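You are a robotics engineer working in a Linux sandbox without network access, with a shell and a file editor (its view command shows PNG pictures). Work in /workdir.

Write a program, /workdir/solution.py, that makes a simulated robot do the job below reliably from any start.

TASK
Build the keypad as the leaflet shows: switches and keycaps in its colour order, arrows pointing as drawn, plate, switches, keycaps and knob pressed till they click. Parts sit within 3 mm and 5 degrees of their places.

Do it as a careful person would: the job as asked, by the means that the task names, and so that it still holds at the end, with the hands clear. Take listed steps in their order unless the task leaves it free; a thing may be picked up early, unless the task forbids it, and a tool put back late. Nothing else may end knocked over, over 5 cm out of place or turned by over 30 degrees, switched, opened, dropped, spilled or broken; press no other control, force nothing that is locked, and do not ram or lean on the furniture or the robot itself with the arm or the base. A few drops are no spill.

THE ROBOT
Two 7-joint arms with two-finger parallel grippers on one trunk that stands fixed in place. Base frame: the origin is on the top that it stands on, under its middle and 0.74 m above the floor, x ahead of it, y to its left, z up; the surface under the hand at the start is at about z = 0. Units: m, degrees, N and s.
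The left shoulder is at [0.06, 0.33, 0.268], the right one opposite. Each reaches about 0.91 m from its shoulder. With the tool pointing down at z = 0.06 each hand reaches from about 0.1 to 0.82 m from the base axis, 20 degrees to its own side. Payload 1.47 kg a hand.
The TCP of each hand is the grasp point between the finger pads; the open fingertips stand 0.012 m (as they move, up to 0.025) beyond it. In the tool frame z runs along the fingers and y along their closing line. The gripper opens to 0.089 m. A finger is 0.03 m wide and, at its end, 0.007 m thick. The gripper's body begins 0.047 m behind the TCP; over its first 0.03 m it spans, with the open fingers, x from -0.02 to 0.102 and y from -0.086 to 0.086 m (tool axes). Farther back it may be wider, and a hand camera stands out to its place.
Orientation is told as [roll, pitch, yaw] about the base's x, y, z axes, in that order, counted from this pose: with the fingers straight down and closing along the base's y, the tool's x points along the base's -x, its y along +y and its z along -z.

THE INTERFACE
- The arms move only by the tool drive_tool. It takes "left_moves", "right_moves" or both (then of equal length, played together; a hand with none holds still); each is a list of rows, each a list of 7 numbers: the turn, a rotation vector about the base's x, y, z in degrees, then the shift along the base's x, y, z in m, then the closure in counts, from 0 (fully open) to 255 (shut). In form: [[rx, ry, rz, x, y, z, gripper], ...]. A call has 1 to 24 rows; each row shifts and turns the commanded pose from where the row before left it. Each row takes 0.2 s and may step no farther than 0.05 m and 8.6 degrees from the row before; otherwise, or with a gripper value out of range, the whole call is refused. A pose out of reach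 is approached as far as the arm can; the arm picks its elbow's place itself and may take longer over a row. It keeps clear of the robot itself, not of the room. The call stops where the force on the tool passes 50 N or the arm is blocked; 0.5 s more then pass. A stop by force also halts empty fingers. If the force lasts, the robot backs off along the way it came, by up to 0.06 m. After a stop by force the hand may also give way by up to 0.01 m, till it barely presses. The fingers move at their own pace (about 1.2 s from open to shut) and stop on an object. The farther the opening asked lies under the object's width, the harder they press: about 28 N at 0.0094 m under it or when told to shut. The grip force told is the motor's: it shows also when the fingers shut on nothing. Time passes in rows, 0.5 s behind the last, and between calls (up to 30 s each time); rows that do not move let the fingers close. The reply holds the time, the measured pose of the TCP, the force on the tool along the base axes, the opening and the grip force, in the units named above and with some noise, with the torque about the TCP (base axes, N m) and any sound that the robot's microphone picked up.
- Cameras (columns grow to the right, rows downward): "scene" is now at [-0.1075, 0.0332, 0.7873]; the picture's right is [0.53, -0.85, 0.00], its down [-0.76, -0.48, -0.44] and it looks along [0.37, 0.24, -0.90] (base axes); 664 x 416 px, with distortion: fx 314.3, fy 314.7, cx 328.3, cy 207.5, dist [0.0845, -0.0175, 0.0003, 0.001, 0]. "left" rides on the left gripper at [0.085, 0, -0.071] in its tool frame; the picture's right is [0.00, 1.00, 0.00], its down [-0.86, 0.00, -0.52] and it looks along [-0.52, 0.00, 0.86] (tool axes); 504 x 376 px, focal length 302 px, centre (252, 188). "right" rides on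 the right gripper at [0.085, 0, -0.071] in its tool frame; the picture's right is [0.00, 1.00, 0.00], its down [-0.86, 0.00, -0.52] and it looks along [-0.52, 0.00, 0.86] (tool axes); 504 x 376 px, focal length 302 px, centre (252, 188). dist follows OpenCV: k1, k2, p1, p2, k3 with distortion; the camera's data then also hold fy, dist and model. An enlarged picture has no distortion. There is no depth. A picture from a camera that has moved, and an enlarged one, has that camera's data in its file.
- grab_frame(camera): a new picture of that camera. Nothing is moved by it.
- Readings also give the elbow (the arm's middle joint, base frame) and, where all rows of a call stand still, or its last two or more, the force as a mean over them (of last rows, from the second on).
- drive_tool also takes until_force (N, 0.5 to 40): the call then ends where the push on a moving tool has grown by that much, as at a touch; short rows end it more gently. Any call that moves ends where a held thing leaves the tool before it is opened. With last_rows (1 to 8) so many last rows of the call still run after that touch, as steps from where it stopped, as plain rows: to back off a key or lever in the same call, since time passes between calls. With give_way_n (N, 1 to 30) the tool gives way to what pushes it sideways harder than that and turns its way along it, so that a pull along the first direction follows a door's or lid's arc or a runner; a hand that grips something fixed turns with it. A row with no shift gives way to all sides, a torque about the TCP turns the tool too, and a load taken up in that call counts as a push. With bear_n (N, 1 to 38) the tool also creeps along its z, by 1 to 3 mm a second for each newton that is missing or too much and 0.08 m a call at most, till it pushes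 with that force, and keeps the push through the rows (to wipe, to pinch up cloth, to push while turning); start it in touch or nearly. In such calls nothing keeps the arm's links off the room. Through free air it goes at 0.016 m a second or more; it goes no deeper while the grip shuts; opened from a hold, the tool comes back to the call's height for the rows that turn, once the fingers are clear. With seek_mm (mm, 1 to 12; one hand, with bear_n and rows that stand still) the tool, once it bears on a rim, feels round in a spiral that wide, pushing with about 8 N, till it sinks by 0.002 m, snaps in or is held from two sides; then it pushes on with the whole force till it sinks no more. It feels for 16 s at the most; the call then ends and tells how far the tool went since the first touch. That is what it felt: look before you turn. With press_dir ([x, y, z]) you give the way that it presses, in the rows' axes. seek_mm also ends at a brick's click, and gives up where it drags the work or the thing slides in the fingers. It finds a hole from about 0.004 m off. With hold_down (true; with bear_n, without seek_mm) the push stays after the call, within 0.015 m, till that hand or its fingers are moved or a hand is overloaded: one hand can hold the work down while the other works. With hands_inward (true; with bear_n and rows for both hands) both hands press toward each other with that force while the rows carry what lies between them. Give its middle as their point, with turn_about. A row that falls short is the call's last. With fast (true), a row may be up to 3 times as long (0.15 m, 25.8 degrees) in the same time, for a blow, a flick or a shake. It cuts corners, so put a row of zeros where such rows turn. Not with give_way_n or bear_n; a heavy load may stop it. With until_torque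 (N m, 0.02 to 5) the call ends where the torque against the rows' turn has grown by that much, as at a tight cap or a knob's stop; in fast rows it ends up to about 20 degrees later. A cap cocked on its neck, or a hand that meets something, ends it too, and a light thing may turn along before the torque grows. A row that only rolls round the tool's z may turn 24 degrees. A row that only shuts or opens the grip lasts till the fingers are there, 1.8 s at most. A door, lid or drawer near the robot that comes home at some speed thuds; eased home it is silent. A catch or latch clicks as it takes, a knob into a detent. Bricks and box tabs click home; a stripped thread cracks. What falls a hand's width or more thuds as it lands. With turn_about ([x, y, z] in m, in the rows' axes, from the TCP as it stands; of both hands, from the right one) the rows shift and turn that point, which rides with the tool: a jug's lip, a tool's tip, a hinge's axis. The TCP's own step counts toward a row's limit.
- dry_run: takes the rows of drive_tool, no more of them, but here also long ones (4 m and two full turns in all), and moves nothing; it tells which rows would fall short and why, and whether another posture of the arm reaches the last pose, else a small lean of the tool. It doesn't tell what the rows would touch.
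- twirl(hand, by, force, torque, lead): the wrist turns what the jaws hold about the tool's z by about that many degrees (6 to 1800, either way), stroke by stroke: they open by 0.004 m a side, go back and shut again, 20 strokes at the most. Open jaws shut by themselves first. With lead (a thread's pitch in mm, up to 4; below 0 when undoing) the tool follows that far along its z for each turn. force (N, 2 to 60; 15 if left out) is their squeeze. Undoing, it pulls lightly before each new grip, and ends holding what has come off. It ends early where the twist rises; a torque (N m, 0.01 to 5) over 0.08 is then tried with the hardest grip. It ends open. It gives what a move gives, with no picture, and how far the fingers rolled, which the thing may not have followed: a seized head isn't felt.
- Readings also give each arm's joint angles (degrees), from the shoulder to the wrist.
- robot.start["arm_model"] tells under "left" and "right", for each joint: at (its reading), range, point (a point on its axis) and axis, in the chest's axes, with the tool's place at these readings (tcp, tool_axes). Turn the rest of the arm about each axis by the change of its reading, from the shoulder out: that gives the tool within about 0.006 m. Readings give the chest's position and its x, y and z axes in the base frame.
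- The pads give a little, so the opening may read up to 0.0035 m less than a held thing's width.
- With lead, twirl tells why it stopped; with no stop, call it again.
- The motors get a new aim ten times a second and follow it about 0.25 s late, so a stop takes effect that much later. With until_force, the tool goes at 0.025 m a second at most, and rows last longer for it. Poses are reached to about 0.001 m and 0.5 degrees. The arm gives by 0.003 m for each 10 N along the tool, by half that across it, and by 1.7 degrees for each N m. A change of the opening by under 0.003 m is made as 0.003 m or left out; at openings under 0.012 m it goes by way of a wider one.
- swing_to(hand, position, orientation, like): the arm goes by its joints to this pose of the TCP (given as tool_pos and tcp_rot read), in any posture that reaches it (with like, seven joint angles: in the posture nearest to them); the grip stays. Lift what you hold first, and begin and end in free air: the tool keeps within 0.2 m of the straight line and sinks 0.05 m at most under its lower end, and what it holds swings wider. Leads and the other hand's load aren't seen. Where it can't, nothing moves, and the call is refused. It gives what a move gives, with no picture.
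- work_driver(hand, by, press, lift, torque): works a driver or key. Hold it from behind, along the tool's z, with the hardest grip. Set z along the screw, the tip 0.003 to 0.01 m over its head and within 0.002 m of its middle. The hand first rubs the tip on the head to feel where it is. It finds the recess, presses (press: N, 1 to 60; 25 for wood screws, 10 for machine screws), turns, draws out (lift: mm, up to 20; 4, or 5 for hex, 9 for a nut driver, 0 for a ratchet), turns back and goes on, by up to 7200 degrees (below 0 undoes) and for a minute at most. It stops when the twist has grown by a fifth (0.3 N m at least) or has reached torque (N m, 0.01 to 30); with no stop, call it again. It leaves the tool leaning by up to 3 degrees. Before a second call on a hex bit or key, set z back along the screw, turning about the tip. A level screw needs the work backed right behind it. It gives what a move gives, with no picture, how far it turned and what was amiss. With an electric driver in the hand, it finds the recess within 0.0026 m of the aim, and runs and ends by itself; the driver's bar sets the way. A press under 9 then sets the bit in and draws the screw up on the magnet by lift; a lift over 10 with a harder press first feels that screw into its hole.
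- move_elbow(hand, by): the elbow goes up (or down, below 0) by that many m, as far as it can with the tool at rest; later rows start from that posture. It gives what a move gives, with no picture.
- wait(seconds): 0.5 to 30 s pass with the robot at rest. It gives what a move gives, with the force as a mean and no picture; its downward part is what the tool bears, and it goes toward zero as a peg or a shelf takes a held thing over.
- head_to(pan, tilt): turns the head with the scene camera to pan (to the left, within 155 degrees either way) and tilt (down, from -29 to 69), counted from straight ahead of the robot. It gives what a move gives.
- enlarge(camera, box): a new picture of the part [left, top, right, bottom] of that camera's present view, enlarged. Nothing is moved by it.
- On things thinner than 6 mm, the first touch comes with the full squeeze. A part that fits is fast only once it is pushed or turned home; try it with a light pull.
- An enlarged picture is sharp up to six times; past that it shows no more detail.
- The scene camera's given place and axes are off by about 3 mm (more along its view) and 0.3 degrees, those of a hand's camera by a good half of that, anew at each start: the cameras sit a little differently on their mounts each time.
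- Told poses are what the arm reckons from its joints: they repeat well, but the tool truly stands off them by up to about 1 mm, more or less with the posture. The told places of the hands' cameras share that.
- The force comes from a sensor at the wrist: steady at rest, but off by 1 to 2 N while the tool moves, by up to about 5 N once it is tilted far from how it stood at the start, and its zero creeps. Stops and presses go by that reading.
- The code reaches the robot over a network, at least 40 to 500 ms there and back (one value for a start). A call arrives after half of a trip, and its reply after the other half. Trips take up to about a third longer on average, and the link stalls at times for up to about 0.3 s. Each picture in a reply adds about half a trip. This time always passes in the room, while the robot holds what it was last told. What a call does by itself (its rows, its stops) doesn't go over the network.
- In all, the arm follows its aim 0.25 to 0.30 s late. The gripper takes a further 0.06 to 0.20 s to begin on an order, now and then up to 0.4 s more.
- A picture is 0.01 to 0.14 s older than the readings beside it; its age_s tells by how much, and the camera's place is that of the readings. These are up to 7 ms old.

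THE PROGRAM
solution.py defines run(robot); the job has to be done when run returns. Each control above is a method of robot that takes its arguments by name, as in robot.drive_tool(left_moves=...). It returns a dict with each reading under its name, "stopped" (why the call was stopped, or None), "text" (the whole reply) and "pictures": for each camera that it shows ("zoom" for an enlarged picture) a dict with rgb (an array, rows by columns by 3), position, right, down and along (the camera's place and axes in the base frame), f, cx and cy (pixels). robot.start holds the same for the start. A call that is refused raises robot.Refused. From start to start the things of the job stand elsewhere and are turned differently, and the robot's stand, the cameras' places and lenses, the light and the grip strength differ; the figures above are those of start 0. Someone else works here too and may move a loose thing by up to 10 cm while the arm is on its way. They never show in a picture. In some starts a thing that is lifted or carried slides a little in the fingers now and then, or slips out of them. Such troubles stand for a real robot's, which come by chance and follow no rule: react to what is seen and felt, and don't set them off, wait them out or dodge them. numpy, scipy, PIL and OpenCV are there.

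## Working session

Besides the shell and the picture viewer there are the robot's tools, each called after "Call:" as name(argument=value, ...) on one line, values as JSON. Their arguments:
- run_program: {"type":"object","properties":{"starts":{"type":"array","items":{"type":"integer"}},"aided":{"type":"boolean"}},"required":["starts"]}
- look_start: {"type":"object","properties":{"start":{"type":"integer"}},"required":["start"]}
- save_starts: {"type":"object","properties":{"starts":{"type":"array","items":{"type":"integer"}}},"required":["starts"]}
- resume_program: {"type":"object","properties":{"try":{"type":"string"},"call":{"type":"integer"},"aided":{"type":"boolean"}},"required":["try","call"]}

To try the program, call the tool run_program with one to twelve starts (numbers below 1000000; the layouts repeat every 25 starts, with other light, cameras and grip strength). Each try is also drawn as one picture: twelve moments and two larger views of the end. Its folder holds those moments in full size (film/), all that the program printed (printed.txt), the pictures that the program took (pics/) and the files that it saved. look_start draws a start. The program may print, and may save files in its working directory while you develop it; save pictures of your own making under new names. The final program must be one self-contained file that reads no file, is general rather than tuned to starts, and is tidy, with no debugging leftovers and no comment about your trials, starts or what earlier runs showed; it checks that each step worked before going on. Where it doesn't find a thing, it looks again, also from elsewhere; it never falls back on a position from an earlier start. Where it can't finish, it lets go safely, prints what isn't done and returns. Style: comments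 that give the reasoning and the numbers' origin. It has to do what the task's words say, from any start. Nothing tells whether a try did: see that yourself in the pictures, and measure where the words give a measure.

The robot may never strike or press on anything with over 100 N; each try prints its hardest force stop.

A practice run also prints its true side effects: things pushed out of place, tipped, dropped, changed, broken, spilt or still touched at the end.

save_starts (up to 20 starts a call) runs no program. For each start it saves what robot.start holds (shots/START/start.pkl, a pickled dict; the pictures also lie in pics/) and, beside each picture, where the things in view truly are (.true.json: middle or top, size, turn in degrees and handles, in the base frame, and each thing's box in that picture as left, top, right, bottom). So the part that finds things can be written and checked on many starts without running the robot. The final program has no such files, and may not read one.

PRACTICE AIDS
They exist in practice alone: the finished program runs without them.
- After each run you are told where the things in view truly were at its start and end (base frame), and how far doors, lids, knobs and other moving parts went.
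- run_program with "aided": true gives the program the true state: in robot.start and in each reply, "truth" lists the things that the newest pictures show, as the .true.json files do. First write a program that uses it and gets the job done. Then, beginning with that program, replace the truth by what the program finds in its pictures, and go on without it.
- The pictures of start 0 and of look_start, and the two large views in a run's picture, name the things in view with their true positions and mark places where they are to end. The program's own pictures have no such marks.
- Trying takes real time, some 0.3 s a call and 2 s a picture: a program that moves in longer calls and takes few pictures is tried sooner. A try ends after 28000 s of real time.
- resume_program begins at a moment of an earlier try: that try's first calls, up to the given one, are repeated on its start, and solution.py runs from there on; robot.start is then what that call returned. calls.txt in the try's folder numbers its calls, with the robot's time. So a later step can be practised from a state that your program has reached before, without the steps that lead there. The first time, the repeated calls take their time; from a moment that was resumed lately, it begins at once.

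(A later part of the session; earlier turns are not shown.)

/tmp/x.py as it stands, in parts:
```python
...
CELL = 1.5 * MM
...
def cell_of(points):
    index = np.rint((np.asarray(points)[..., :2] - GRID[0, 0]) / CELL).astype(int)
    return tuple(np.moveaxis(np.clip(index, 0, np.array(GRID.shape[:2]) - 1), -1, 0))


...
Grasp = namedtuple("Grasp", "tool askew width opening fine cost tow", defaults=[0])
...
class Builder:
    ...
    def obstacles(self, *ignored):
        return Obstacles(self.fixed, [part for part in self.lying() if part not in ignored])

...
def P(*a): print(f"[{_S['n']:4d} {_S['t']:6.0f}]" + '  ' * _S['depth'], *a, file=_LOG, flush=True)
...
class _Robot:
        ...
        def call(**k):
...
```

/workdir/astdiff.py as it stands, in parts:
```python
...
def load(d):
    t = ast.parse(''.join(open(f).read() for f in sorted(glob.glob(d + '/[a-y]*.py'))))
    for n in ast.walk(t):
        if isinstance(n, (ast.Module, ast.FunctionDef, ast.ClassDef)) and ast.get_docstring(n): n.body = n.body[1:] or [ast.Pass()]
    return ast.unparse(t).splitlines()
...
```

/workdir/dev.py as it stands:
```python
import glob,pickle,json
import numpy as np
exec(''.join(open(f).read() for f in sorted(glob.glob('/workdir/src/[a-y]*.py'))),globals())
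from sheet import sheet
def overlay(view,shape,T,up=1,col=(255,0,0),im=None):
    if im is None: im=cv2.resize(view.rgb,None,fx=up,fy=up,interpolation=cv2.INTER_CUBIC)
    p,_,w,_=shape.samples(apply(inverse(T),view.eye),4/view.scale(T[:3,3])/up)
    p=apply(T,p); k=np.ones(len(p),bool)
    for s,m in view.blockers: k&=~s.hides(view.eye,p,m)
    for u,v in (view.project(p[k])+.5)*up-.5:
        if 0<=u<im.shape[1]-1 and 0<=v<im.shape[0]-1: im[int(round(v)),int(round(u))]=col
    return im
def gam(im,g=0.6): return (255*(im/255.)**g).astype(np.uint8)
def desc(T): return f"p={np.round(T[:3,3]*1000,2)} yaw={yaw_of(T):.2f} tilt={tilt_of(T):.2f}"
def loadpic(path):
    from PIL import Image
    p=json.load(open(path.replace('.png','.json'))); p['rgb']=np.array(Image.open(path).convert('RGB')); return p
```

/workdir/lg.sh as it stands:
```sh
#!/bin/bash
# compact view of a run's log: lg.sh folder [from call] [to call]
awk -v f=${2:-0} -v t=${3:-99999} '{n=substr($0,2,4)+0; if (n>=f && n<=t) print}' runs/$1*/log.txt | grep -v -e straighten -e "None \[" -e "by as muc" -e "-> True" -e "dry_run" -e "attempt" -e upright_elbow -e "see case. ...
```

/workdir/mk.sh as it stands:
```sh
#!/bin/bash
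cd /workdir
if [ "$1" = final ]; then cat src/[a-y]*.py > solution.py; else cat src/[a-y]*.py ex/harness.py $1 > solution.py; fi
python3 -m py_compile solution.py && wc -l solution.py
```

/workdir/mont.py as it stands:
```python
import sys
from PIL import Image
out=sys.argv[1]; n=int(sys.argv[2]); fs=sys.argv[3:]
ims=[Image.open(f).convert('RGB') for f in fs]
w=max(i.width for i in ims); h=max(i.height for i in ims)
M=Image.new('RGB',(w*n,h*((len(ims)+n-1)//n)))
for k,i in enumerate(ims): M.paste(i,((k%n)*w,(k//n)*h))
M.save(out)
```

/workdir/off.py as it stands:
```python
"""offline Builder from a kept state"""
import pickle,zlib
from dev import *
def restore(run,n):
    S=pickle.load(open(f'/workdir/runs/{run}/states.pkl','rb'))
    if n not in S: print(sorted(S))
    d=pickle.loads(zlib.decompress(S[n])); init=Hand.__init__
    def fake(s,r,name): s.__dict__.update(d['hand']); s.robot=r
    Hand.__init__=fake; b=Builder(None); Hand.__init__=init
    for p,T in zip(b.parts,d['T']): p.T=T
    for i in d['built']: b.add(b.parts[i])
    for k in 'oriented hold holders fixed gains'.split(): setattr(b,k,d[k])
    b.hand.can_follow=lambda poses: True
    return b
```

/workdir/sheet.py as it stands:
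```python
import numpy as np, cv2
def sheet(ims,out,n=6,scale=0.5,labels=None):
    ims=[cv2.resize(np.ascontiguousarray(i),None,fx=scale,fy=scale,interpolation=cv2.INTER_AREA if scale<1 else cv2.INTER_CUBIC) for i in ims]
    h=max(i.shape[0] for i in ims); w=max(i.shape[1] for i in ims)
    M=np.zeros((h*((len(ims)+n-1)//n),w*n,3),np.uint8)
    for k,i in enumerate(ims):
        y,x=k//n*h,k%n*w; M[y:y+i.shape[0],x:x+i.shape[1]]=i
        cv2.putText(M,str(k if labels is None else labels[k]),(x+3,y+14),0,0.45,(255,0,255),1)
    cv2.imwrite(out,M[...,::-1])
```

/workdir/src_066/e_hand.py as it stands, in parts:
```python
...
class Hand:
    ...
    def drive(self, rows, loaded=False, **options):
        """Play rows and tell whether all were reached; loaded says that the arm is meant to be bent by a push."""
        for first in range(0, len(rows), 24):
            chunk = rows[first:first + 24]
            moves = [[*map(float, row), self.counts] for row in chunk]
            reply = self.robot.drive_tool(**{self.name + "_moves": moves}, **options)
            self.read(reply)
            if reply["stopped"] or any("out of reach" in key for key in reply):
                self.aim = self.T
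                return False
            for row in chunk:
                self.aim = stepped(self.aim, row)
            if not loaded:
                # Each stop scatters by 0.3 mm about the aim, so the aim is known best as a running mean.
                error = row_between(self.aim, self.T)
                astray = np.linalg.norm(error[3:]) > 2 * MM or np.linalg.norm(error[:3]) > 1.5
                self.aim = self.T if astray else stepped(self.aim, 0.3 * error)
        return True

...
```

```bash
cd /workdir && awk '{n=substr($0,2,4)+0; if (n>=193 && n<=236) print}' runs/072_start127/log.txt | sed 's/  */ /g' | cut -c1-260; tail -22 runs/072_start127/log.txt | sed 's/  */ /g' | cut -c1-200; grep "grasp G" runs/072_start127/log.txt | sed 's/  */ /g' | cut -c1-220
```

```text
[ 193 311] grasp G(fine=True askew=0 c=2.1 (0.0,0.0,23.9 y0.0 t180.0)) world (236.2,240.6,23.9 y0.0 t180.0) j [13.2, -46.1, 22.7, 180.9, 23.0, 45.2, 6.3]
[ 196 324] SETBACK a finger met something beside the plate
[ 197 325] attempt plate
[ 197 325] straighten_arm
[ 197 325] -> None [12.2, -53.8, 20.6, 178.2, 20.2, 55.5, 6.5]
[ 197 325] check_board
[ 201 328] see case (202.7,164.7,0.3 y5.3 t0.1) q=0.88 OK (202.4,164.6,0.0 y5.3 t0.0)
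[ 202 328] seated True board (0.4,0.5,0.0 y0.0 t0.1) q=0.86
[ 202 328] take plate [4]
[ 206 331] see plate (236.1,240.3,0.2 y-6.6 t0.2) q=0.97 OK (236.0,240.3,0.0 y-6.6 t0.0)
[ 207 331] see blue switch (325.1,253.8,-0.1 y25.2 t0.5) q=0.81 OK (325.0,253.7,0.0 y25.2 t0.0)
[ 209 335] grasp G(fine=False askew=0 c=8.8 (22.0,0.0,22.7 y0.0 t180.0)) world (257.8,237.8,22.7 y0.0 t180.0) j [8.4, -37.8, 24.2, 177.1, 22.3, 40.6, 3.9]
[ 210 339] stopped: stopped in row 18 (left hand): the force on the tool changed by as muc [0.2578, 0.2378, 0.0293] [-0.4, 0.0, 0.8]
[ 210 339] SETBACK a finger met something beside the plate
[ 211 341] attempt plate
[ 211 341] straighten_arm
[ 211 341] -> None [8.8, -39.8, 23.7, 176.8, 21.8, 42.8, 4.4]
[ 211 341] check_board
[ 215 343] see case (202.6,164.7,0.1 y5.3 t0.1) q=0.88 OK (202.5,164.7,0.0 y5.3 t0.0)
[ 216 343] seated True board (0.3,0.5,-0.0 y0.1 t0.0) q=0.86
[ 216 343] take plate [4]
[ 220 347] see plate (236.1,240.4,0.0 y-6.6 t0.4) q=0.96 OK (236.1,240.4,0.0 y-6.6 t0.0)
[ 221 347] see blue switch (325.2,253.9,-0.3 y25.2 t0.4) q=0.87 OK (325.1,253.9,0.0 y25.2 t0.0)
[ 223 351] grasp G(fine=False askew=0 c=10.5 (14.0,-0.0,22.7 y0.0 t180.0)) world (250.0,238.8,22.7 y0.0 t180.0) j [10.4, -40.6, 22.9, 178.7, 22.6, 41.8, 4.5]
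[ 225 358] gripped 50.0
[ 226 359] -> True 
[ 226 359] put_aside
[ 227 359] in hand plate q=0.96 tool-nominal deg [-0.4 0.1 0.2] mm [ 0.17 -0.11 -0.75] freez=-0.66 op=50.0
[ 227 359] SETBACK the arm finds no way
[ 229 362] gripped 50.0
[ 229 362] attempt plate
[ 229 362] straighten_arm
[ 229 362] -> None [9.2, -49.0, 22.0, 176.2, 20.9, 52.5, 4.3]
[ 229 362] put_aside
[ 230 362] in hand plate q=0.91 tool-nominal deg [-0.4 -0. 0.2] mm [ 0.2 -0.09 -0.69] freez=-0.56 op=50.0
[ 230 362] SETBACK the arm finds no way
[ 231 364] gripped 50.0
[ 231 364] sidestep
[ 233 366] attempt plate
[ 233 366] straighten_arm
[ 233 366] -> None [12.1, -49.0, 25.6, 166.5, 21.7, 61.4, 12.0]
[ 233 366] put_aside
[ 234 366] in hand plate q=0.96 tool-nominal deg [-0.4 0.1 0.2] mm [ 0.15 -0.1 -0.79] freez=-0.72 op=50.0
[ 234 366] SETBACK the arm finds no way
[ 235 367] gripped 50.0
[ 235 367] sidestep
[ 291 417] sidestep
[ 293 419] attempt plate
[ 293 419] straighten_arm
[ 293 419] -> None [11.9, -45.9, 29.4, 155.4, 22.3, 68.1, 18.0]
[ 293 419] put_aside
[ 294 419] in hand plate q=0.95 tool-nominal deg [-0.5 0.1 0.2] mm [ 0.14 -0.09 -0.77] freez=-0.71 op=50.0
[ 294 419] SETBACK the arm finds no way
[ 295 421] gripped 50.0
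[ 295 421] sidestep
[ 297 423] attempt plate
[ 297 423] straighten_arm
[ 297 423] -> None [4.4, -31.3, 29.1, 147.4, 16.7, 61.5, 15.0]
[ 297 423] put_aside
[ 298 423] in hand plate q=0.95 tool-nominal deg [-0.4 0.1 0.2] mm [ 0.13 -0.09 -0.77] freez=-0.72 op=50.0
[ 298 423] SETBACK the arm finds no way
[ 299 424] gripped 50.0
[ 299 424] sidestep
[ 301 426] put_aside
[ 302 426] in hand plate q=0.95 tool-nominal deg [-0.5 0.1 0.2] mm [ 0.14 -0.09 -0.77] freez=-0.71 op=50.0
[ 302 426] SETBACK the arm finds no way
[ 305 441] stopped: stopped in row 11 (left hand): the force on the tool changed by as muc [0.2498, 0.1405, 0.0556] [0.3, -0.2, -0.2]
[ 310 451] END real 464 pics 80
[ 59 91] grasp G(fine=True askew=0 c=0.0 (32.0,0.0,29.8 y0.0 t180.0)) world (94.2,-81.0,32.7 y65.1 t172.5) j [15.6, 30.1, 74.3, 130.3, -40.1, 56.0, -3.7]
[ 86 126] grasp G(fine=True askew=0 c=0.0 (0.0,0.0,21.1 y0.0 t180.0)) world (217.3,27.3,35.4 y0.0 t180.0) j [67.8, -8.7, -5.5, 154.3, -1.6, 34.4, -32.5]
[ 134 254] grasp G(fine=False askew=0 c=9.0 (-10.0,0.0,22.7 y0.0 t180.0)) world (203.3,150.8,38.9 y0.0 t180.0) j [38.4, -37.6, 16.9, 174.6, 15.5, 42.6, 19.0]
[ 164 286] grasp G(fine=False askew=0 c=10.5 (3.9,-0.0,24.7 y180.0 t170.0)) world (240.4,240.8,24.7 y173.6 t170.0) j [5.0, -30.2, 22.0, 170.9, 18.1, 48.8, 3.6]
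[ 193 311] grasp G(fine=True askew=0 c=2.1 (0.0,0.0,23.9 y0.0 t180.0)) world (236.2,240.6,23.9 y0.0 t180.0) j [13.2, -46.1, 22.7, 180.9, 23.0, 45.2, 6.3]
[ 209 335] grasp G(fine=False askew=0 c=8.8 (22.0,0.0,22.7 y0.0 t180.0)) world (257.8,237.8,22.7 y0.0 t180.0) j [8.4, -37.8, 24.2, 177.1, 22.3, 40.6, 3.9]
[ 223 351] grasp G(fine=False askew=0 c=10.5 (14.0,-0.0,22.7 y0.0 t180.0)) world (250.0,238.8,22.7 y0.0 t180.0) j [10.4, -40.6, 22.9, 178.7, 22.6, 41.8, 4.5]
```

View /workdir/runs/072_start127/film.png

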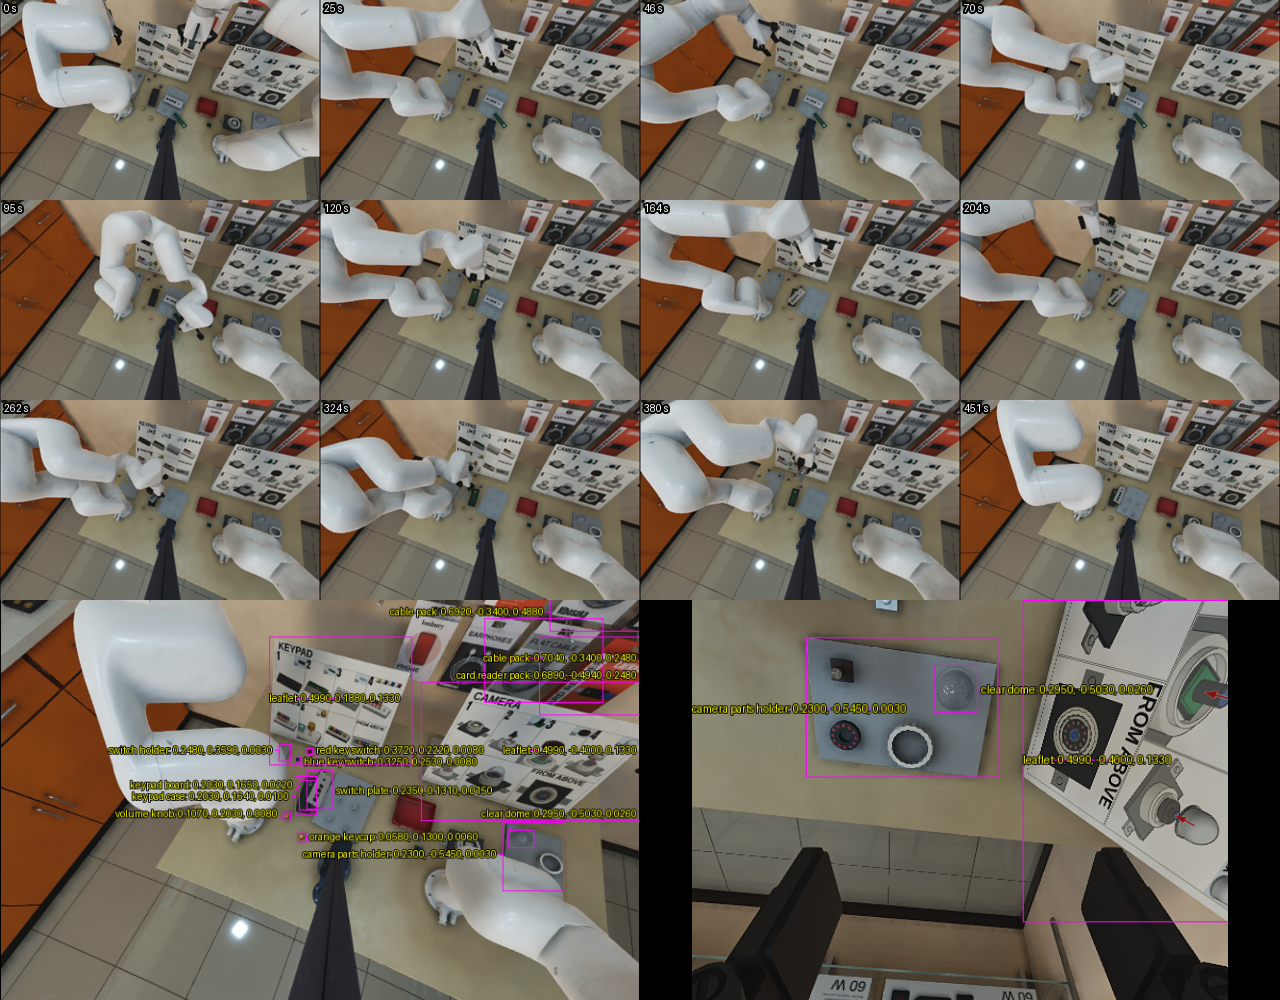

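```bash
cd /workdir && cat > mp.py <<'EOF'
"""mp.py run call [run call...]: height map of kept states"""
import sys,zlib
from dev import *
import off
ims=[]
for run,n in zip(sys.argv[1::2],sys.argv[2::2]):
    b=off.restore(run,int(n)); d=pickle.loads(zlib.decompress(pickle.load(open(f'runs/{run}/states.pkl','rb'))[int(n)]))
    if d['held']: b.held=(b.parts[d['held'][0]],Grasp(*d['held'][1]),d['held'][2])
    h=b.obstacles().heights
    im=cv2.applyColorMap(np.uint8(np.clip(np.sqrt(h/0.1),0,1)*255),cv2.COLORMAP_JET)
    for r in (.195,.25): cv2.circle(im,tuple(int(v) for v in cell_of(b.hand.base)[::-1]),int(r/CELL),(255,255,255),1)
    cv2.circle(im,tuple(int(v) for v in cell_of(b.hand.T[:3,3])[::-1]),3,(255,255,255),-1)
    ims.append(im[::-1,::-1])
cv2.imwrite('v.png',np.hstack(ims))
EOF
python3 mp.py 072_start127 143 072_start127 229; ./lg.sh 072_start130 455 530
```

```text
463 -> False 
463 take teal keycap [4]
467 see teal keycap (417.3,347.9,1.5 y-142.7 t0.1) q=0.93 OK
469 grasp G(fine=True askew=0 c=0.0 (6.5,0.0,26.3 y0.0 t180.0)) world (411.5,343.4,26.3 y0.0 t180.0)
471 gripped 18.1
472  the held thing left the tool; the comman [0.4111, 0.3431, 0.0705] [-0.1, -0.2, -0.4]
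472 SETBACK the arm was stopped on its way
474 survey [1]
490 see teal keycap (437.9,311.7,11.5 y-83.0 t176.9) q=0.92 OK
490 take teal keycap [4]
494 see teal keycap (440.1,311.1,13.0 y-50.9 t178.1) q=0.88 OK
496 grasp G(fine=False askew=-15 c=43.5 (0.0,9.7,-19.4 y-90.0 t34.2)) world (429.8,311.1,30.4 y-179.5 t144.0)
498 gripped 18.1
499 put_aside
500 in hand teal keycap q=0.73 deg [-5.7 3. 0.1] mm [-0.13 -1.53 0.89] freez=0.64 op=18.1
505 -> False 
508 take teal keycap [4]
512 see teal keycap (423.5,341.1,10.8 y-165.7 t103.3) q=0.89 OK
514 grasp G(fine=False askew=15 c=20.1 (-24.7,0.0,14.7 y180.0 t103.7)) world (407.0,333.5,30.4 y28.5 t153.0)
516 gripped 18.9
517 put_aside
518 in hand teal keycap q=0.49 deg [-0. -0.2 0.1] mm [ 0.6 -0.18 -0.67] freez=-0.14 op=18.9
523 -> False 
523 take teal keycap [4]
527 see teal keycap (419.4,340.3,1.2 y-135.3 t0.0) q=0.92 OK
529 grasp G(fine=True askew=0 c=0.0 (6.5,0.0,26.3 y0.0 t180.0)) world (415.3,336.3,26.3 y0.0 t180.0)
```

View /workdir/v.png

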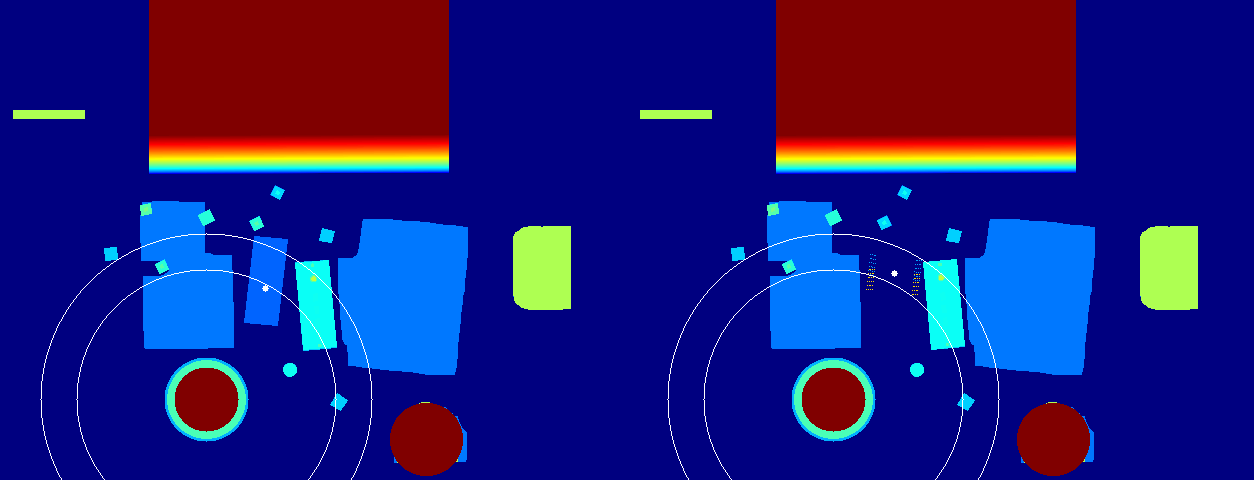

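View /workdir/runs/072_start130/film.png

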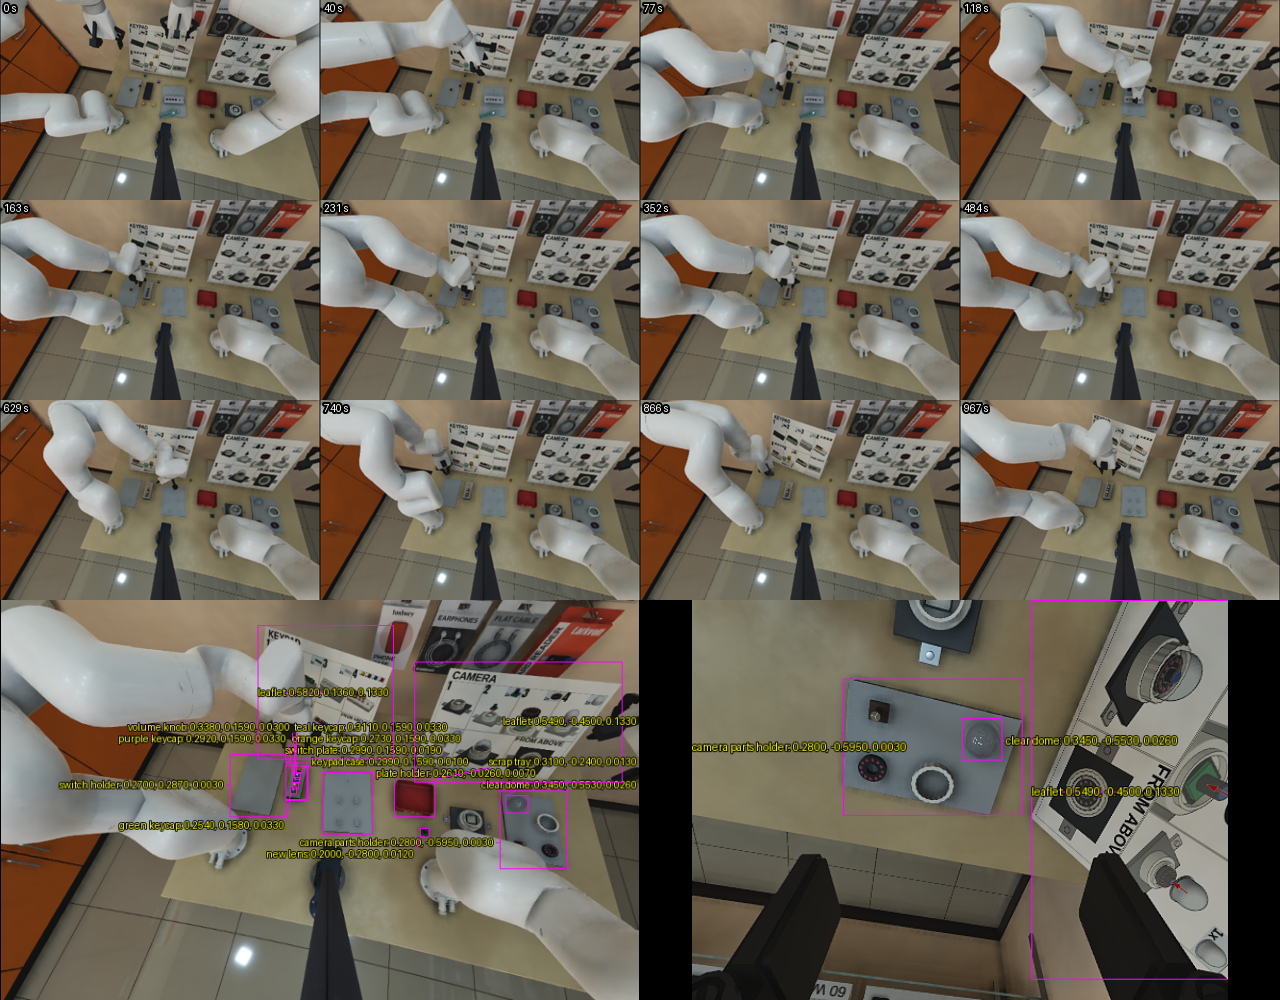

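```bash
cd /workdir && d=runs/072_start130; awk '$1>=470 && $1<=530' $d/calls.txt | tr '\n' ';' | sed 's/drive_tool/drv/g; s/ s / /g'; echo; grep -a "grasp G" $d/log.txt | tail -6 | sed 's/  */ /g' | cut -c1-230; ls $d/pics | grep png | sort -V | awk -F_ '$1>=495 && $1<=560' | tr '\n' ' '; python3 mont.py v.png 2 $d/film/09* $d/film/10*
```

```text
470 752.7 drv;471 754.3 drv;472 756.2 drv;473 757.7 drv;474 758.7 drv;475 759.1 dry_run;476 759.4 dry_run;477 762.0 drv;478 762.4 grab_frame;479 762.9 dry_run;480 763.3 dry_run;481 768.9 drv;482 772.0 drv;483 772.2 grab_frame;484 772.8 dry_run;485 773.1 dry_run;486 776.1 drv;487 776.4 grab_frame;488 780.1 dry_run;489 783.0 drv;490 783.2 enlarge;491 787.3 dry_run;492 791.2 drv;493 792.3 drv;494 792.5 enlarge;495 794.1 dry_run;496 795.2 drv;497 799.8 drv;498 801.5 drv;499 803.3 drv;500 803.6 enlarge;501 804.3 dry_run;502 806.9 drv;503 812.0 drv;504 813.5 drv;505 815.1 drv;506 815.5 dry_run;507 817.5 drv;508 822.1 swing_to;509 822.8 dry_run;510 828.1 drv;511 829.2 drv;512 829.5 enlarge;513 833.2 dry_run;514 834.3 drv;515 838.9 drv;516 840.5 drv;517 842.4 drv;518 842.6 enlarge;519 843.3 dry_run;520 846.1 drv;521 850.9 drv;522 852.1 drv;523 853.8 drv;524 854.2 dry_run;525 856.2 drv;526 857.3 drv;527 857.6 enlarge;528 858.9 dry_run;529 860.0 drv;530 864.6 drv;
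[ 450 715] grasp G(fine=False askew=0 c=8.6 (-1.0,0.0,28.4 y0.0 t170.0)) world (220.0,408.1,28.4 y173.3 t170.0) j [-28.6, -38.6, 11.1, 176.1, 3.0, 50.9, -29.0]
[ 469 748] grasp G(fine=True askew=0 c=0.0 (6.5,0.0,26.3 y0.0 t180.0)) world (411.5,343.4,26.3 y0.0 t180.0) j [-23.9, -5.5, 22.1, 152.2, 4.2, 33.1, 31.8]
[ 496 795] grasp G(fine=False askew=-15 c=43.5 (0.0,9.7,-19.4 y-90.0 t34.2)) world (429.8,311.1,30.4 y-179.5 t144.0) j [-51.8, -15.5, 67.5, 157.9, 155.4, 7.4, -135.9]
[ 514 834] grasp G(fine=False askew=15 c=20.1 (-24.7,0.0,14.7 y180.0 t103.7)) world (407.0,333.5,30.4 y28.5 t153.0) j [3.2, -14.4, -6.1, 166.6, -77.9, 13.4, -79.3]
[ 529 860] grasp G(fine=True askew=0 c=0.0 (6.5,0.0,26.3 y0.0 t180.0)) world (415.3,336.3,26.3 y0.0 t180.0) j [29.9, -5.4, -31.5, 151.7, -5.2, 33.1, -132.9]
[ 566 918] grasp G(fine=True askew=0 c=0.0 (0.0,0.0,28.0 y0.0 t180.0)) world (441.9,-125.4,28.0 y0.0 t180.0) j [39.9, 34.6, 12.1, 96.0, -8.9, 50.5, 28.3]
495_zoom.png 499_zoom.png 505_zoom.png 519_zoom.png 530_left.png 535_left.png 539_left.png 543_zoom.png 547_zoom.png 553_zoom.png 
```

View /workdir/v.png

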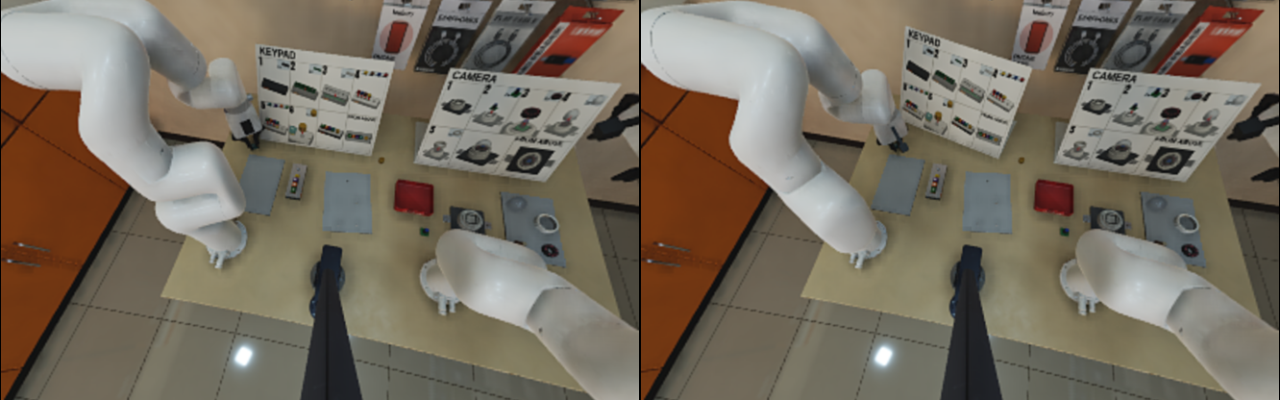

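```bash
cd /workdir && cat rs.py; echo ----; cat rx.py; python3 -c "
import pickle; print(sorted(pickle.load(open('runs/072_start130/states.pkl','rb'))))
d=pickle.load(open('shots/5/start.pkl','rb')); print(d['arm_model']['left'])"; cat shots/5/pics/000_scene.true.json | python3 -c "
import json,sys
d=json.load(sys.stdin)
for t in (d if isinstance(d,list) else d.get('things',d)):
    if 'leaf' in str(t) or 'holder' in str(t): print(t)"
```

```text
"""rs.py RUN CALL [nparts] [extra.py]: solution.py that resumes from the attempt that began after that call"""
import sys,pickle,glob,base64,os
d=glob.glob(f'runs/{sys.argv[1]}*')[0]; S=pickle.load(open(d+'/states.pkl','rb'))
if len(sys.argv)<3: print(sorted(S)); sys.exit()
n=int(sys.argv[2]); k=int(sys.argv[3]) if len(sys.argv)>3 else 99
open('ex/resume.py','w').write(f'''
def _run(robot):
    _S['n'] = {n}
    b = _restore(robot, base64.b64decode({base64.b64encode(S[n])!r}))
    todo = b.remaining()[:{k}]; rem = b.remaining; first = [1]
    b.remaining = lambda: (todo if first and first.pop() else rem())
    print(b.build()); b.empty_hand(); b.hand.move(b.hand.aim @ pose((0, 0, -0.08)))
''' + (open(sys.argv[4]).read() if len(sys.argv)>4 else ''))
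os.system('./mk.sh ex/resume.py'); print(os.path.basename(d), n)
----
"""rx.py RUN CALL exp.py: experiment with BLOB = state at that call"""
import sys,pickle,base64,os
S=pickle.load(open(f'runs/{sys.argv[1]}/states.pkl','rb'))
open('ex/resume.py','w').write(f'BLOB = base64.b64decode({base64.b64encode(S[int(sys.argv[2])])!r})\n'+open(sys.argv[3]).read())
os.system('./mk.sh ex/resume.py')
[4, 64, 98, 132, 166, 224, 258, 273, 314, 348, 361, 390, 409, 444, 463, 474, 505, 523, 560]
{'at': [-44.89, -13.69, 18.22, 116.44, 4.38, 76.65, 151.8], 'range': [[-175.0, 175.0], [-116.0, 118.0], [-175.0, 175.0], [-3.0, 181.0], [-175.0, 175.0], [-95.0, 178.0], [-175.0, 175.0]], 'point': [[0.06, 0.33, 0.0], [0.06, 0.33, 0.0], [0.0109, 0.2811, 0.2847], [0.0568, 0.3036, 0.2965], [0.3691, 0.4641, 0.2924], [0.3691, 0.4641, 0.2924], [0.4361, 0.4999, 0.1954]], 'axis': [[0.0, 0.0, -1.0], [-0.7057, 0.7085, 0.0], [0.1677, 0.167, -0.9716], [-0.455, 0.8874, 0.074], [-0.8577, -0.4591, 0.2314], [-0.472, 0.8816, -0.0004], [0.0003, 0.0005, 1.0]], 'slides': [False, False, False, False, False, False, False], 'tcp': [0.436, 0.4999, 0.0456], 'tool_axes': [[-1.0, 0.0007, 0.0003], [0.0007, 1.0, -0.0005], [-0.0003, -0.0005, -1.0]]}
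{'name': 'leaflet', 'centre': [0.55, 0.124, 0.133], 'size': [0.42, 0.193, 0.265], 'yaw': -90.0, 'tilt': 0, 'foot_top_z': [0.0, 0.265], 'box': [299, 38, 456, 172]}
{'name': 'plate holder', 'centre': [0.261, -0.026, 0.007], 'size': [0.16, 0.22, 0.014], 'yaw': -83.0, 'tilt': 0, 'foot_top_z': [0.0, 0.014], 'box': [350, 182, 410, 255]}
{'name': 'switch holder', 'centre': [0.27, 0.287, 0.003], 'size': [0.135, 0.22, 0.006], 'yaw': -90.0, 'tilt': 0, 'foot_top_z': [0.0, 0.006], 'box': [260, 153, 322, 219]}
```

```bash
cd /workdir && cat > ex/watch.py <<'EOF'


_g0 = _Robot.__getattr__
def _g1(s, name):
    f = _g0(s, name)
    def call(**k):
        r = f(**k)
        if name in ('drive_tool', 'swing_to'):
            t = s._r.grab_frame(camera='scene').get('truth', [])
            P('WATCH', name, r['left_tool_pos'], r['left_tcp_rot'], r['left_joint angles'], [(e['centre'], e['yaw']) for e in t if e['name'] == 'leaflet' and e['centre'][1] > -0.2])
        return r
    return call
_Robot.__getattr__ = _g1
EOF
python3 rs.py 072_start130 474 1 ex/watch.py
```

```text
2157 solution.py
072_start130 474
```

Call:
resume_program(try="072_start130", call=474, aided=true)

```text
start 130: the program ran to its end; ended at 932 s after 142 calls; force stops 0; side effects: none; picture: runs/073_start130/film.png
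truly, at the start (base frame, m): keypad case middle [0.298, 0.159, 0.01], turned 1.0 degrees; keypad board middle [0.15, -0.001, 0.019], turned -64.0 degrees; switch plate middle [0.261, -0.026, 0.017], turned -83.0 degrees; red key switch middle [0.325, 0.224, 0.014], turned 169.0 degrees; blue key switch middle [0.419, 0.21, 0.008], turned 121.0 degrees; brown key switch middle [0.284, 0.278, 0.014], turned -179.0 degrees; yellow key switch middle [0.204, 0.101, 0.008], turned -56.0 degrees; green keycap middle [0.059, 0.243, 0.006], turned 120.0 degrees; orange keycap middle [0.197, 0.17, 0.006], turned 134.0 degrees; purple keycap middle [0.387, 0.102, 0.006], turned 172.0 degrees; teal keycap middle [0.218, 0.408, 0.006], turned 173.0 degrees; volume knob middle [0.442, -0.125, 0.008], turned -58.0 degrees; leaflet middle [0.55, 0.124, 0.133], turned -90.0 degrees; phone case pack middle [0.748, -0.084, 0.248], turned -90.0 degrees; switch holder middle [0.27, 0.287, 0.003], turned -90.0 degrees; plate holder middle [0.261, -0.026, 0.007], turned -83.0 degrees
truly, at the end (base frame, m): keypad case middle [0.299, 0.159, 0.01], turned 1.0 degrees; switch plate middle [0.299, 0.159, 0.019], turned 1.0 degrees; yellow key switch middle [0.311, 0.159, 0.024], turned -89.0 degrees; green keycap middle [0.254, 0.158, 0.033], turned 1.0 degrees; orange keycap middle [0.273, 0.159, 0.033], turned -89.0 degrees; purple keycap middle [0.292, 0.159, 0.033], turned 1.0 degrees; teal keycap middle [0.311, 0.159, 0.033], turned 1.0 degrees; volume knob middle [0.442, -0.125, 0.008], turned -58.0 degrees; switch holder middle [0.27, 0.287, 0.003], turned -90.0 degrees; leaflet middle [0.552, 0.124, 0.133], turned -90.0 degrees; plate holder middle [0.261, -0.026, 0.007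], turned -83.0 degrees; clear dome middle [0.345, -0.553, 0.026], turned -90.0 degrees; camera parts holder middle [0.28, -0.595, 0.003], turned -90.0 degrees; leaflet middle [0.549, -0.45, 0.133], turned -90.0 degrees; new lens middle [0.2, -0.28, 0.012], turned -90.0 degrees; scrap tray middle [0.31, -0.24, 0.013], turned -90.0 degrees
None
```

```bash
cd /workdir && d=$(ls -d runs/073*); grep -a -e WATCH -e "grasp G" -e put_aside $d/log.txt | sed 's/  */ /g' | cut -c1-210 | head -40
```

```text
[ 477 762] WATCH drive_tool [0.3077, 0.3335, 0.2976] [0.2, 31.2, -90.0] [-29.4, -56.7, 38.8, 144.5, 0.5, 82.2, 85.2] [([0.55, 0.124, 0.133], -90.0)]
[ 481 769] WATCH drive_tool [0.3609, 0.3188, 0.2978] [-0.3, 0.0, 127.3] [4.3, -35.4, -1.6, 137.0, -1.1, 78.2, -49.5] [([0.55, 0.124, 0.133], -90.0)]
[ 482 773] WATCH drive_tool [0.3132, 0.3163, 0.2978] [0.0, 31.2, 89.8] [13.1, -46.5, -27.0, 144.1, 11.9, 82.6, -97.7] [([0.55, 0.124, 0.133], -90.0)]
[ 486 777] WATCH drive_tool [0.3018, 0.0665, 0.2977] [0.3, 30.8, 90.3] [29.9, -39.1, 2.9, 146.9, 32.7, 58.9, -71.3] [([0.55, 0.124, 0.133], -90.0)]
[ 489 784] WATCH drive_tool [0.3124, 0.3172, 0.2981] [0.1, 31.0, 90.2] [13.0, -46.8, -26.9, 144.2, 11.7, 82.7, -97.2] [([0.55, 0.124, 0.133], -90.0)]
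[ 492 793] WATCH drive_tool [0.4012, 0.3124, 0.0669] [0.3, 36.0, 179.2] [-49.0, -14.6, 63.8, 158.4, 154.3, 7.6, -136.2] [([0.55, 0.124, 0.133], -90.0)]
[ 493 794] WATCH drive_tool [0.4011, 0.3125, 0.067] [0.3, 35.9, 179.1] [-48.9, -14.5, 63.7, 158.3, 154.1, 7.4, -136.1] [([0.55, 0.124, 0.133], -90.0)]
[ 496 798] WATCH drive_tool [0.3961, 0.2994, 0.0629] [-1.3, 45.1, -166.4] [-59.7, -38.4, 93.4, 158.7, 175.7, 8.4, -117.2] [([0.55, 0.124, 0.133], -90.0)]
[ 497 800] WATCH drive_tool [0.3961, 0.2994, 0.0629] [-1.4, 45.0, -166.6] [-59.7, -38.2, 93.3, 158.7, 175.5, 8.4, -117.3] [([0.55, 0.124, 0.133], -90.0)]
[ 500 806] WATCH drive_tool [0.4026, 0.3118, 0.0668] [0.9, 36.0, 179.6] [-54.9, -21.2, 74.3, 160.7, 141.9, 11.8, -116.3] [([0.55, 0.124, 0.133], -90.0)]
[ 500 806] grasp G(fine=False askew=-15 c=43.2 (10.3,-0.0,-19.2 y180.0 t35.5)) world (429.6,310.9,30.3 y177.5 t144.0) j [-54.9, -21.2, 74.3, 160.7, 141.9, 11.8, -116.3]
[ 501 811] WATCH drive_tool [0.4297, 0.3123, 0.031] [0.8, 36.1, 179.7] [-86.2, -25.9, 103.8, 155.3, 147.2, 19.8, -119.3] [([0.55, 0.124, 0.133], -90.0)]
[ 502 813] WATCH drive_tool [0.4295, 0.3122, 0.031] [0.8, 36.1, 179.7] [-86.2, -25.9, 103.8, 155.4, 147.2, 19.8, -119.3] [([0.55, 0.124, 0.133], -90.0)]
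[ 503 815] WATCH drive_tool [0.403, 0.3112, 0.0665] [0.9, 36.1, 179.7] [-55.1, -20.7, 74.3, 160.4, 143.4, 11.5, -118.1] [([0.55, 0.124, 0.133], -90.0)]
[ 503 815] put_aside
[ 506 819] WATCH drive_tool [0.4397, 0.3511, 0.078] [0.1, -22.5, -153.5] [-43.6, 57.2, 59.4, 93.3, 145.2, -75.8, -129.0] [([0.552, 0.124, 0.133], -90.0)]
[ 507 821] WATCH drive_tool [0.4471, 0.3551, 0.0987] [0.1, -22.4, -153.6] [-43.6, 56.5, 60.6, 90.5, 145.9, -79.0, -129.8] [([0.552, 0.124, 0.133], -90.0)]
[ 508 822] WATCH drive_tool [0.4469, 0.3551, 0.0982] [0.1, -22.4, -153.6] [-43.6, 56.5, 60.5, 90.5, 145.9, -78.9, -129.8] [([0.552, 0.124, 0.133], -90.0)]
[ 510 825] WATCH drive_tool [0.3095, 0.3461, 0.1707] [0.2, 0.0, -153.6] [-104.8, 26.7, 118.1, 138.5, 152.2, -57.9, -121.9] [([0.552, 0.124, 0.133], -90.0)]
[ 511 833] WATCH swing_to [0.3096, 0.3459, 0.1704] [0.3, -0.1, -153.4] [-4.2, -43.3, 0.3, 162.6, 0.6, 60.6, 22.3] [([0.552, 0.124, 0.133], -90.0)]
[ 514 838] WATCH drive_tool [0.3077, 0.3351, 0.2979] [0.0, 31.2, -90.1] [-25.9, -54.2, 36.5, 144.5, -2.3, 82.3, 88.0] [([0.552, 0.124, 0.133], -90.0)]
[ 518 846] WATCH drive_tool [0.3597, 0.3175, 0.2983] [-0.3, 0.0, 127.6] [8.9, -35.8, -4.8, 137.0, -3.1, 78.5, -46.8] [([0.552, 0.124, 0.133], -90.0)]
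[ 519 849] WATCH drive_tool [0.312, 0.3157, 0.2981] [-0.4, 31.0, 89.7] [17.3, -48.9, -29.6, 144.6, 9.2, 81.8, -94.5] [([0.552, 0.124, 0.133], -90.0)]
[ 523 853] WATCH drive_tool [0.3022, 0.0662, 0.2978] [-0.1, 30.9, 89.9] [34.5, -39.2, -0.6, 147.3, 30.0, 57.2, -69.3] [([0.552, 0.124, 0.133], -90.0)]
[ 526 863] WATCH drive_tool [0.3129, 0.3246, 0.2972] [0.2, 31.1, -97.1] [-44.8, -72.9, 46.3, 145.2, 16.8, 83.0, 62.4] [([0.552, 0.124, 0.133], -90.0)]
[ 527 865] WATCH drive_tool [0.3085, 0.3331, 0.2979] [0.0, 31.0, -90.3] [-48.4, -72.3, 47.0, 143.7, 16.3, 85.6, 66.4] [([0.552, 0.124, 0.133], -90.0)]
[ 530 870] WATCH drive_tool [0.4162, 0.36, 0.0717] [-0.4, -0.1, -112.4] [-79.5, -15.7, 77.4, 150.0, 26.0, 36.9, 43.6] [([0.552, 0.124, 0.133], -90.0)]
[ 531 871] WATCH drive_tool [0.4164, 0.3597, 0.0717] [-0.3, 0.0, -112.4] [-79.3, -15.8, 77.3, 150.1, 26.1, 36.7, 43.6] [([0.552, 0.124, 0.133], -90.0)]
[ 534 874] WATCH drive_tool [0.4153, 0.3598, 0.0716] [0.1, 0.3, -111.9] [-78.0, -16.4, 76.3, 150.7, 27.2, 36.2, 43.4] [([0.552, 0.124, 0.133], -90.0)]
[ 534 874] grasp G(fine=True askew=0 c=0.0 (6.5,0.0,26.3 y0.0 t180.0)) world (415.3,360.0,26.3 y0.0 t180.0) j [-78.0, -16.4, 76.3, 150.7, 27.2, 36.2, 43.4]
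[ 535 879] WATCH drive_tool [0.4153, 0.3602, 0.0267] [0.0, 0.3, -111.9] [-111.0, -13.5, 111.0, 151.4, 28.6, 26.5, 42.6] [([0.552, 0.124, 0.133], -90.0)]
[ 536 881] WATCH drive_tool [0.4153, 0.3602, 0.0267] [0.0, 0.3, -111.9] [-111.0, -13.5, 110.9, 151.4, 28.6, 26.5, 42.6] [([0.552, 0.124, 0.133], -90.0)]
[ 537 883] WATCH drive_tool [0.4152, 0.3601, 0.0708] [0.4, -0.1, -112.4] [-75.2, -13.4, 72.9, 151.0, 23.2, 34.9, 45.5] [([0.552, 0.124, 0.133], -90.0)]
[ 539 887] WATCH drive_tool [0.3178, 0.1586, 0.0985] [0.1, -0.2, -179.3] [-21.4, -31.6, 58.5, 157.0, 37.5, 47.6, 6.2] [([0.552, 0.124, 0.133], -90.0)]
[ 542 891] WATCH drive_tool [0.3185, 0.1586, 0.064] [0.1, -0.2, -179.1] [-26.1, -23.5, 65.5, 158.7, 36.9, 37.6, 7.6] [([0.552, 0.124, 0.133], -90.0)]
[ 544 894] WATCH drive_tool [0.3173, 0.1581, 0.0607] [0.0, 0.1, -179.2] [-27.3, -24.0, 67.5, 159.0, 38.4, 37.0, 6.9] [([0.552, 0.124, 0.133], -90.0)]
[ 545 896] WATCH drive_tool [0.3181, 0.1581, 0.0561] [0.0, 0.2, -179.2] [-28.5, -22.5, 68.9, 159.1, 37.9, 35.3, 7.3] [([0.552, 0.124, 0.133], -90.0)]
[ 546 899] WATCH drive_tool [0.3185, 0.158, 0.0559] [0.0, 0.1, -178.8] [-28.6, -22.2, 68.8, 159.1, 37.5, 35.2, 7.9] [([0.552, 0.124, 0.133], -90.0)]
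[ 547 901] WATCH drive_tool [0.3185, 0.1581, 0.056] [0.0, 0.1, -178.9] [-28.4, -22.2, 68.7, 159.1, 37.6, 35.2, 7.7] [([0.552, 0.124, 0.133], -90.0)]
[ 548 903] WATCH drive_tool [0.3174, 0.158, 0.0682] [0.1, 0.2, -178.9] [-25.2, -25.7, 65.0, 158.8, 38.4, 39.0, 7.0] [([0.552, 0.124, 0.133], -90.0)]
```

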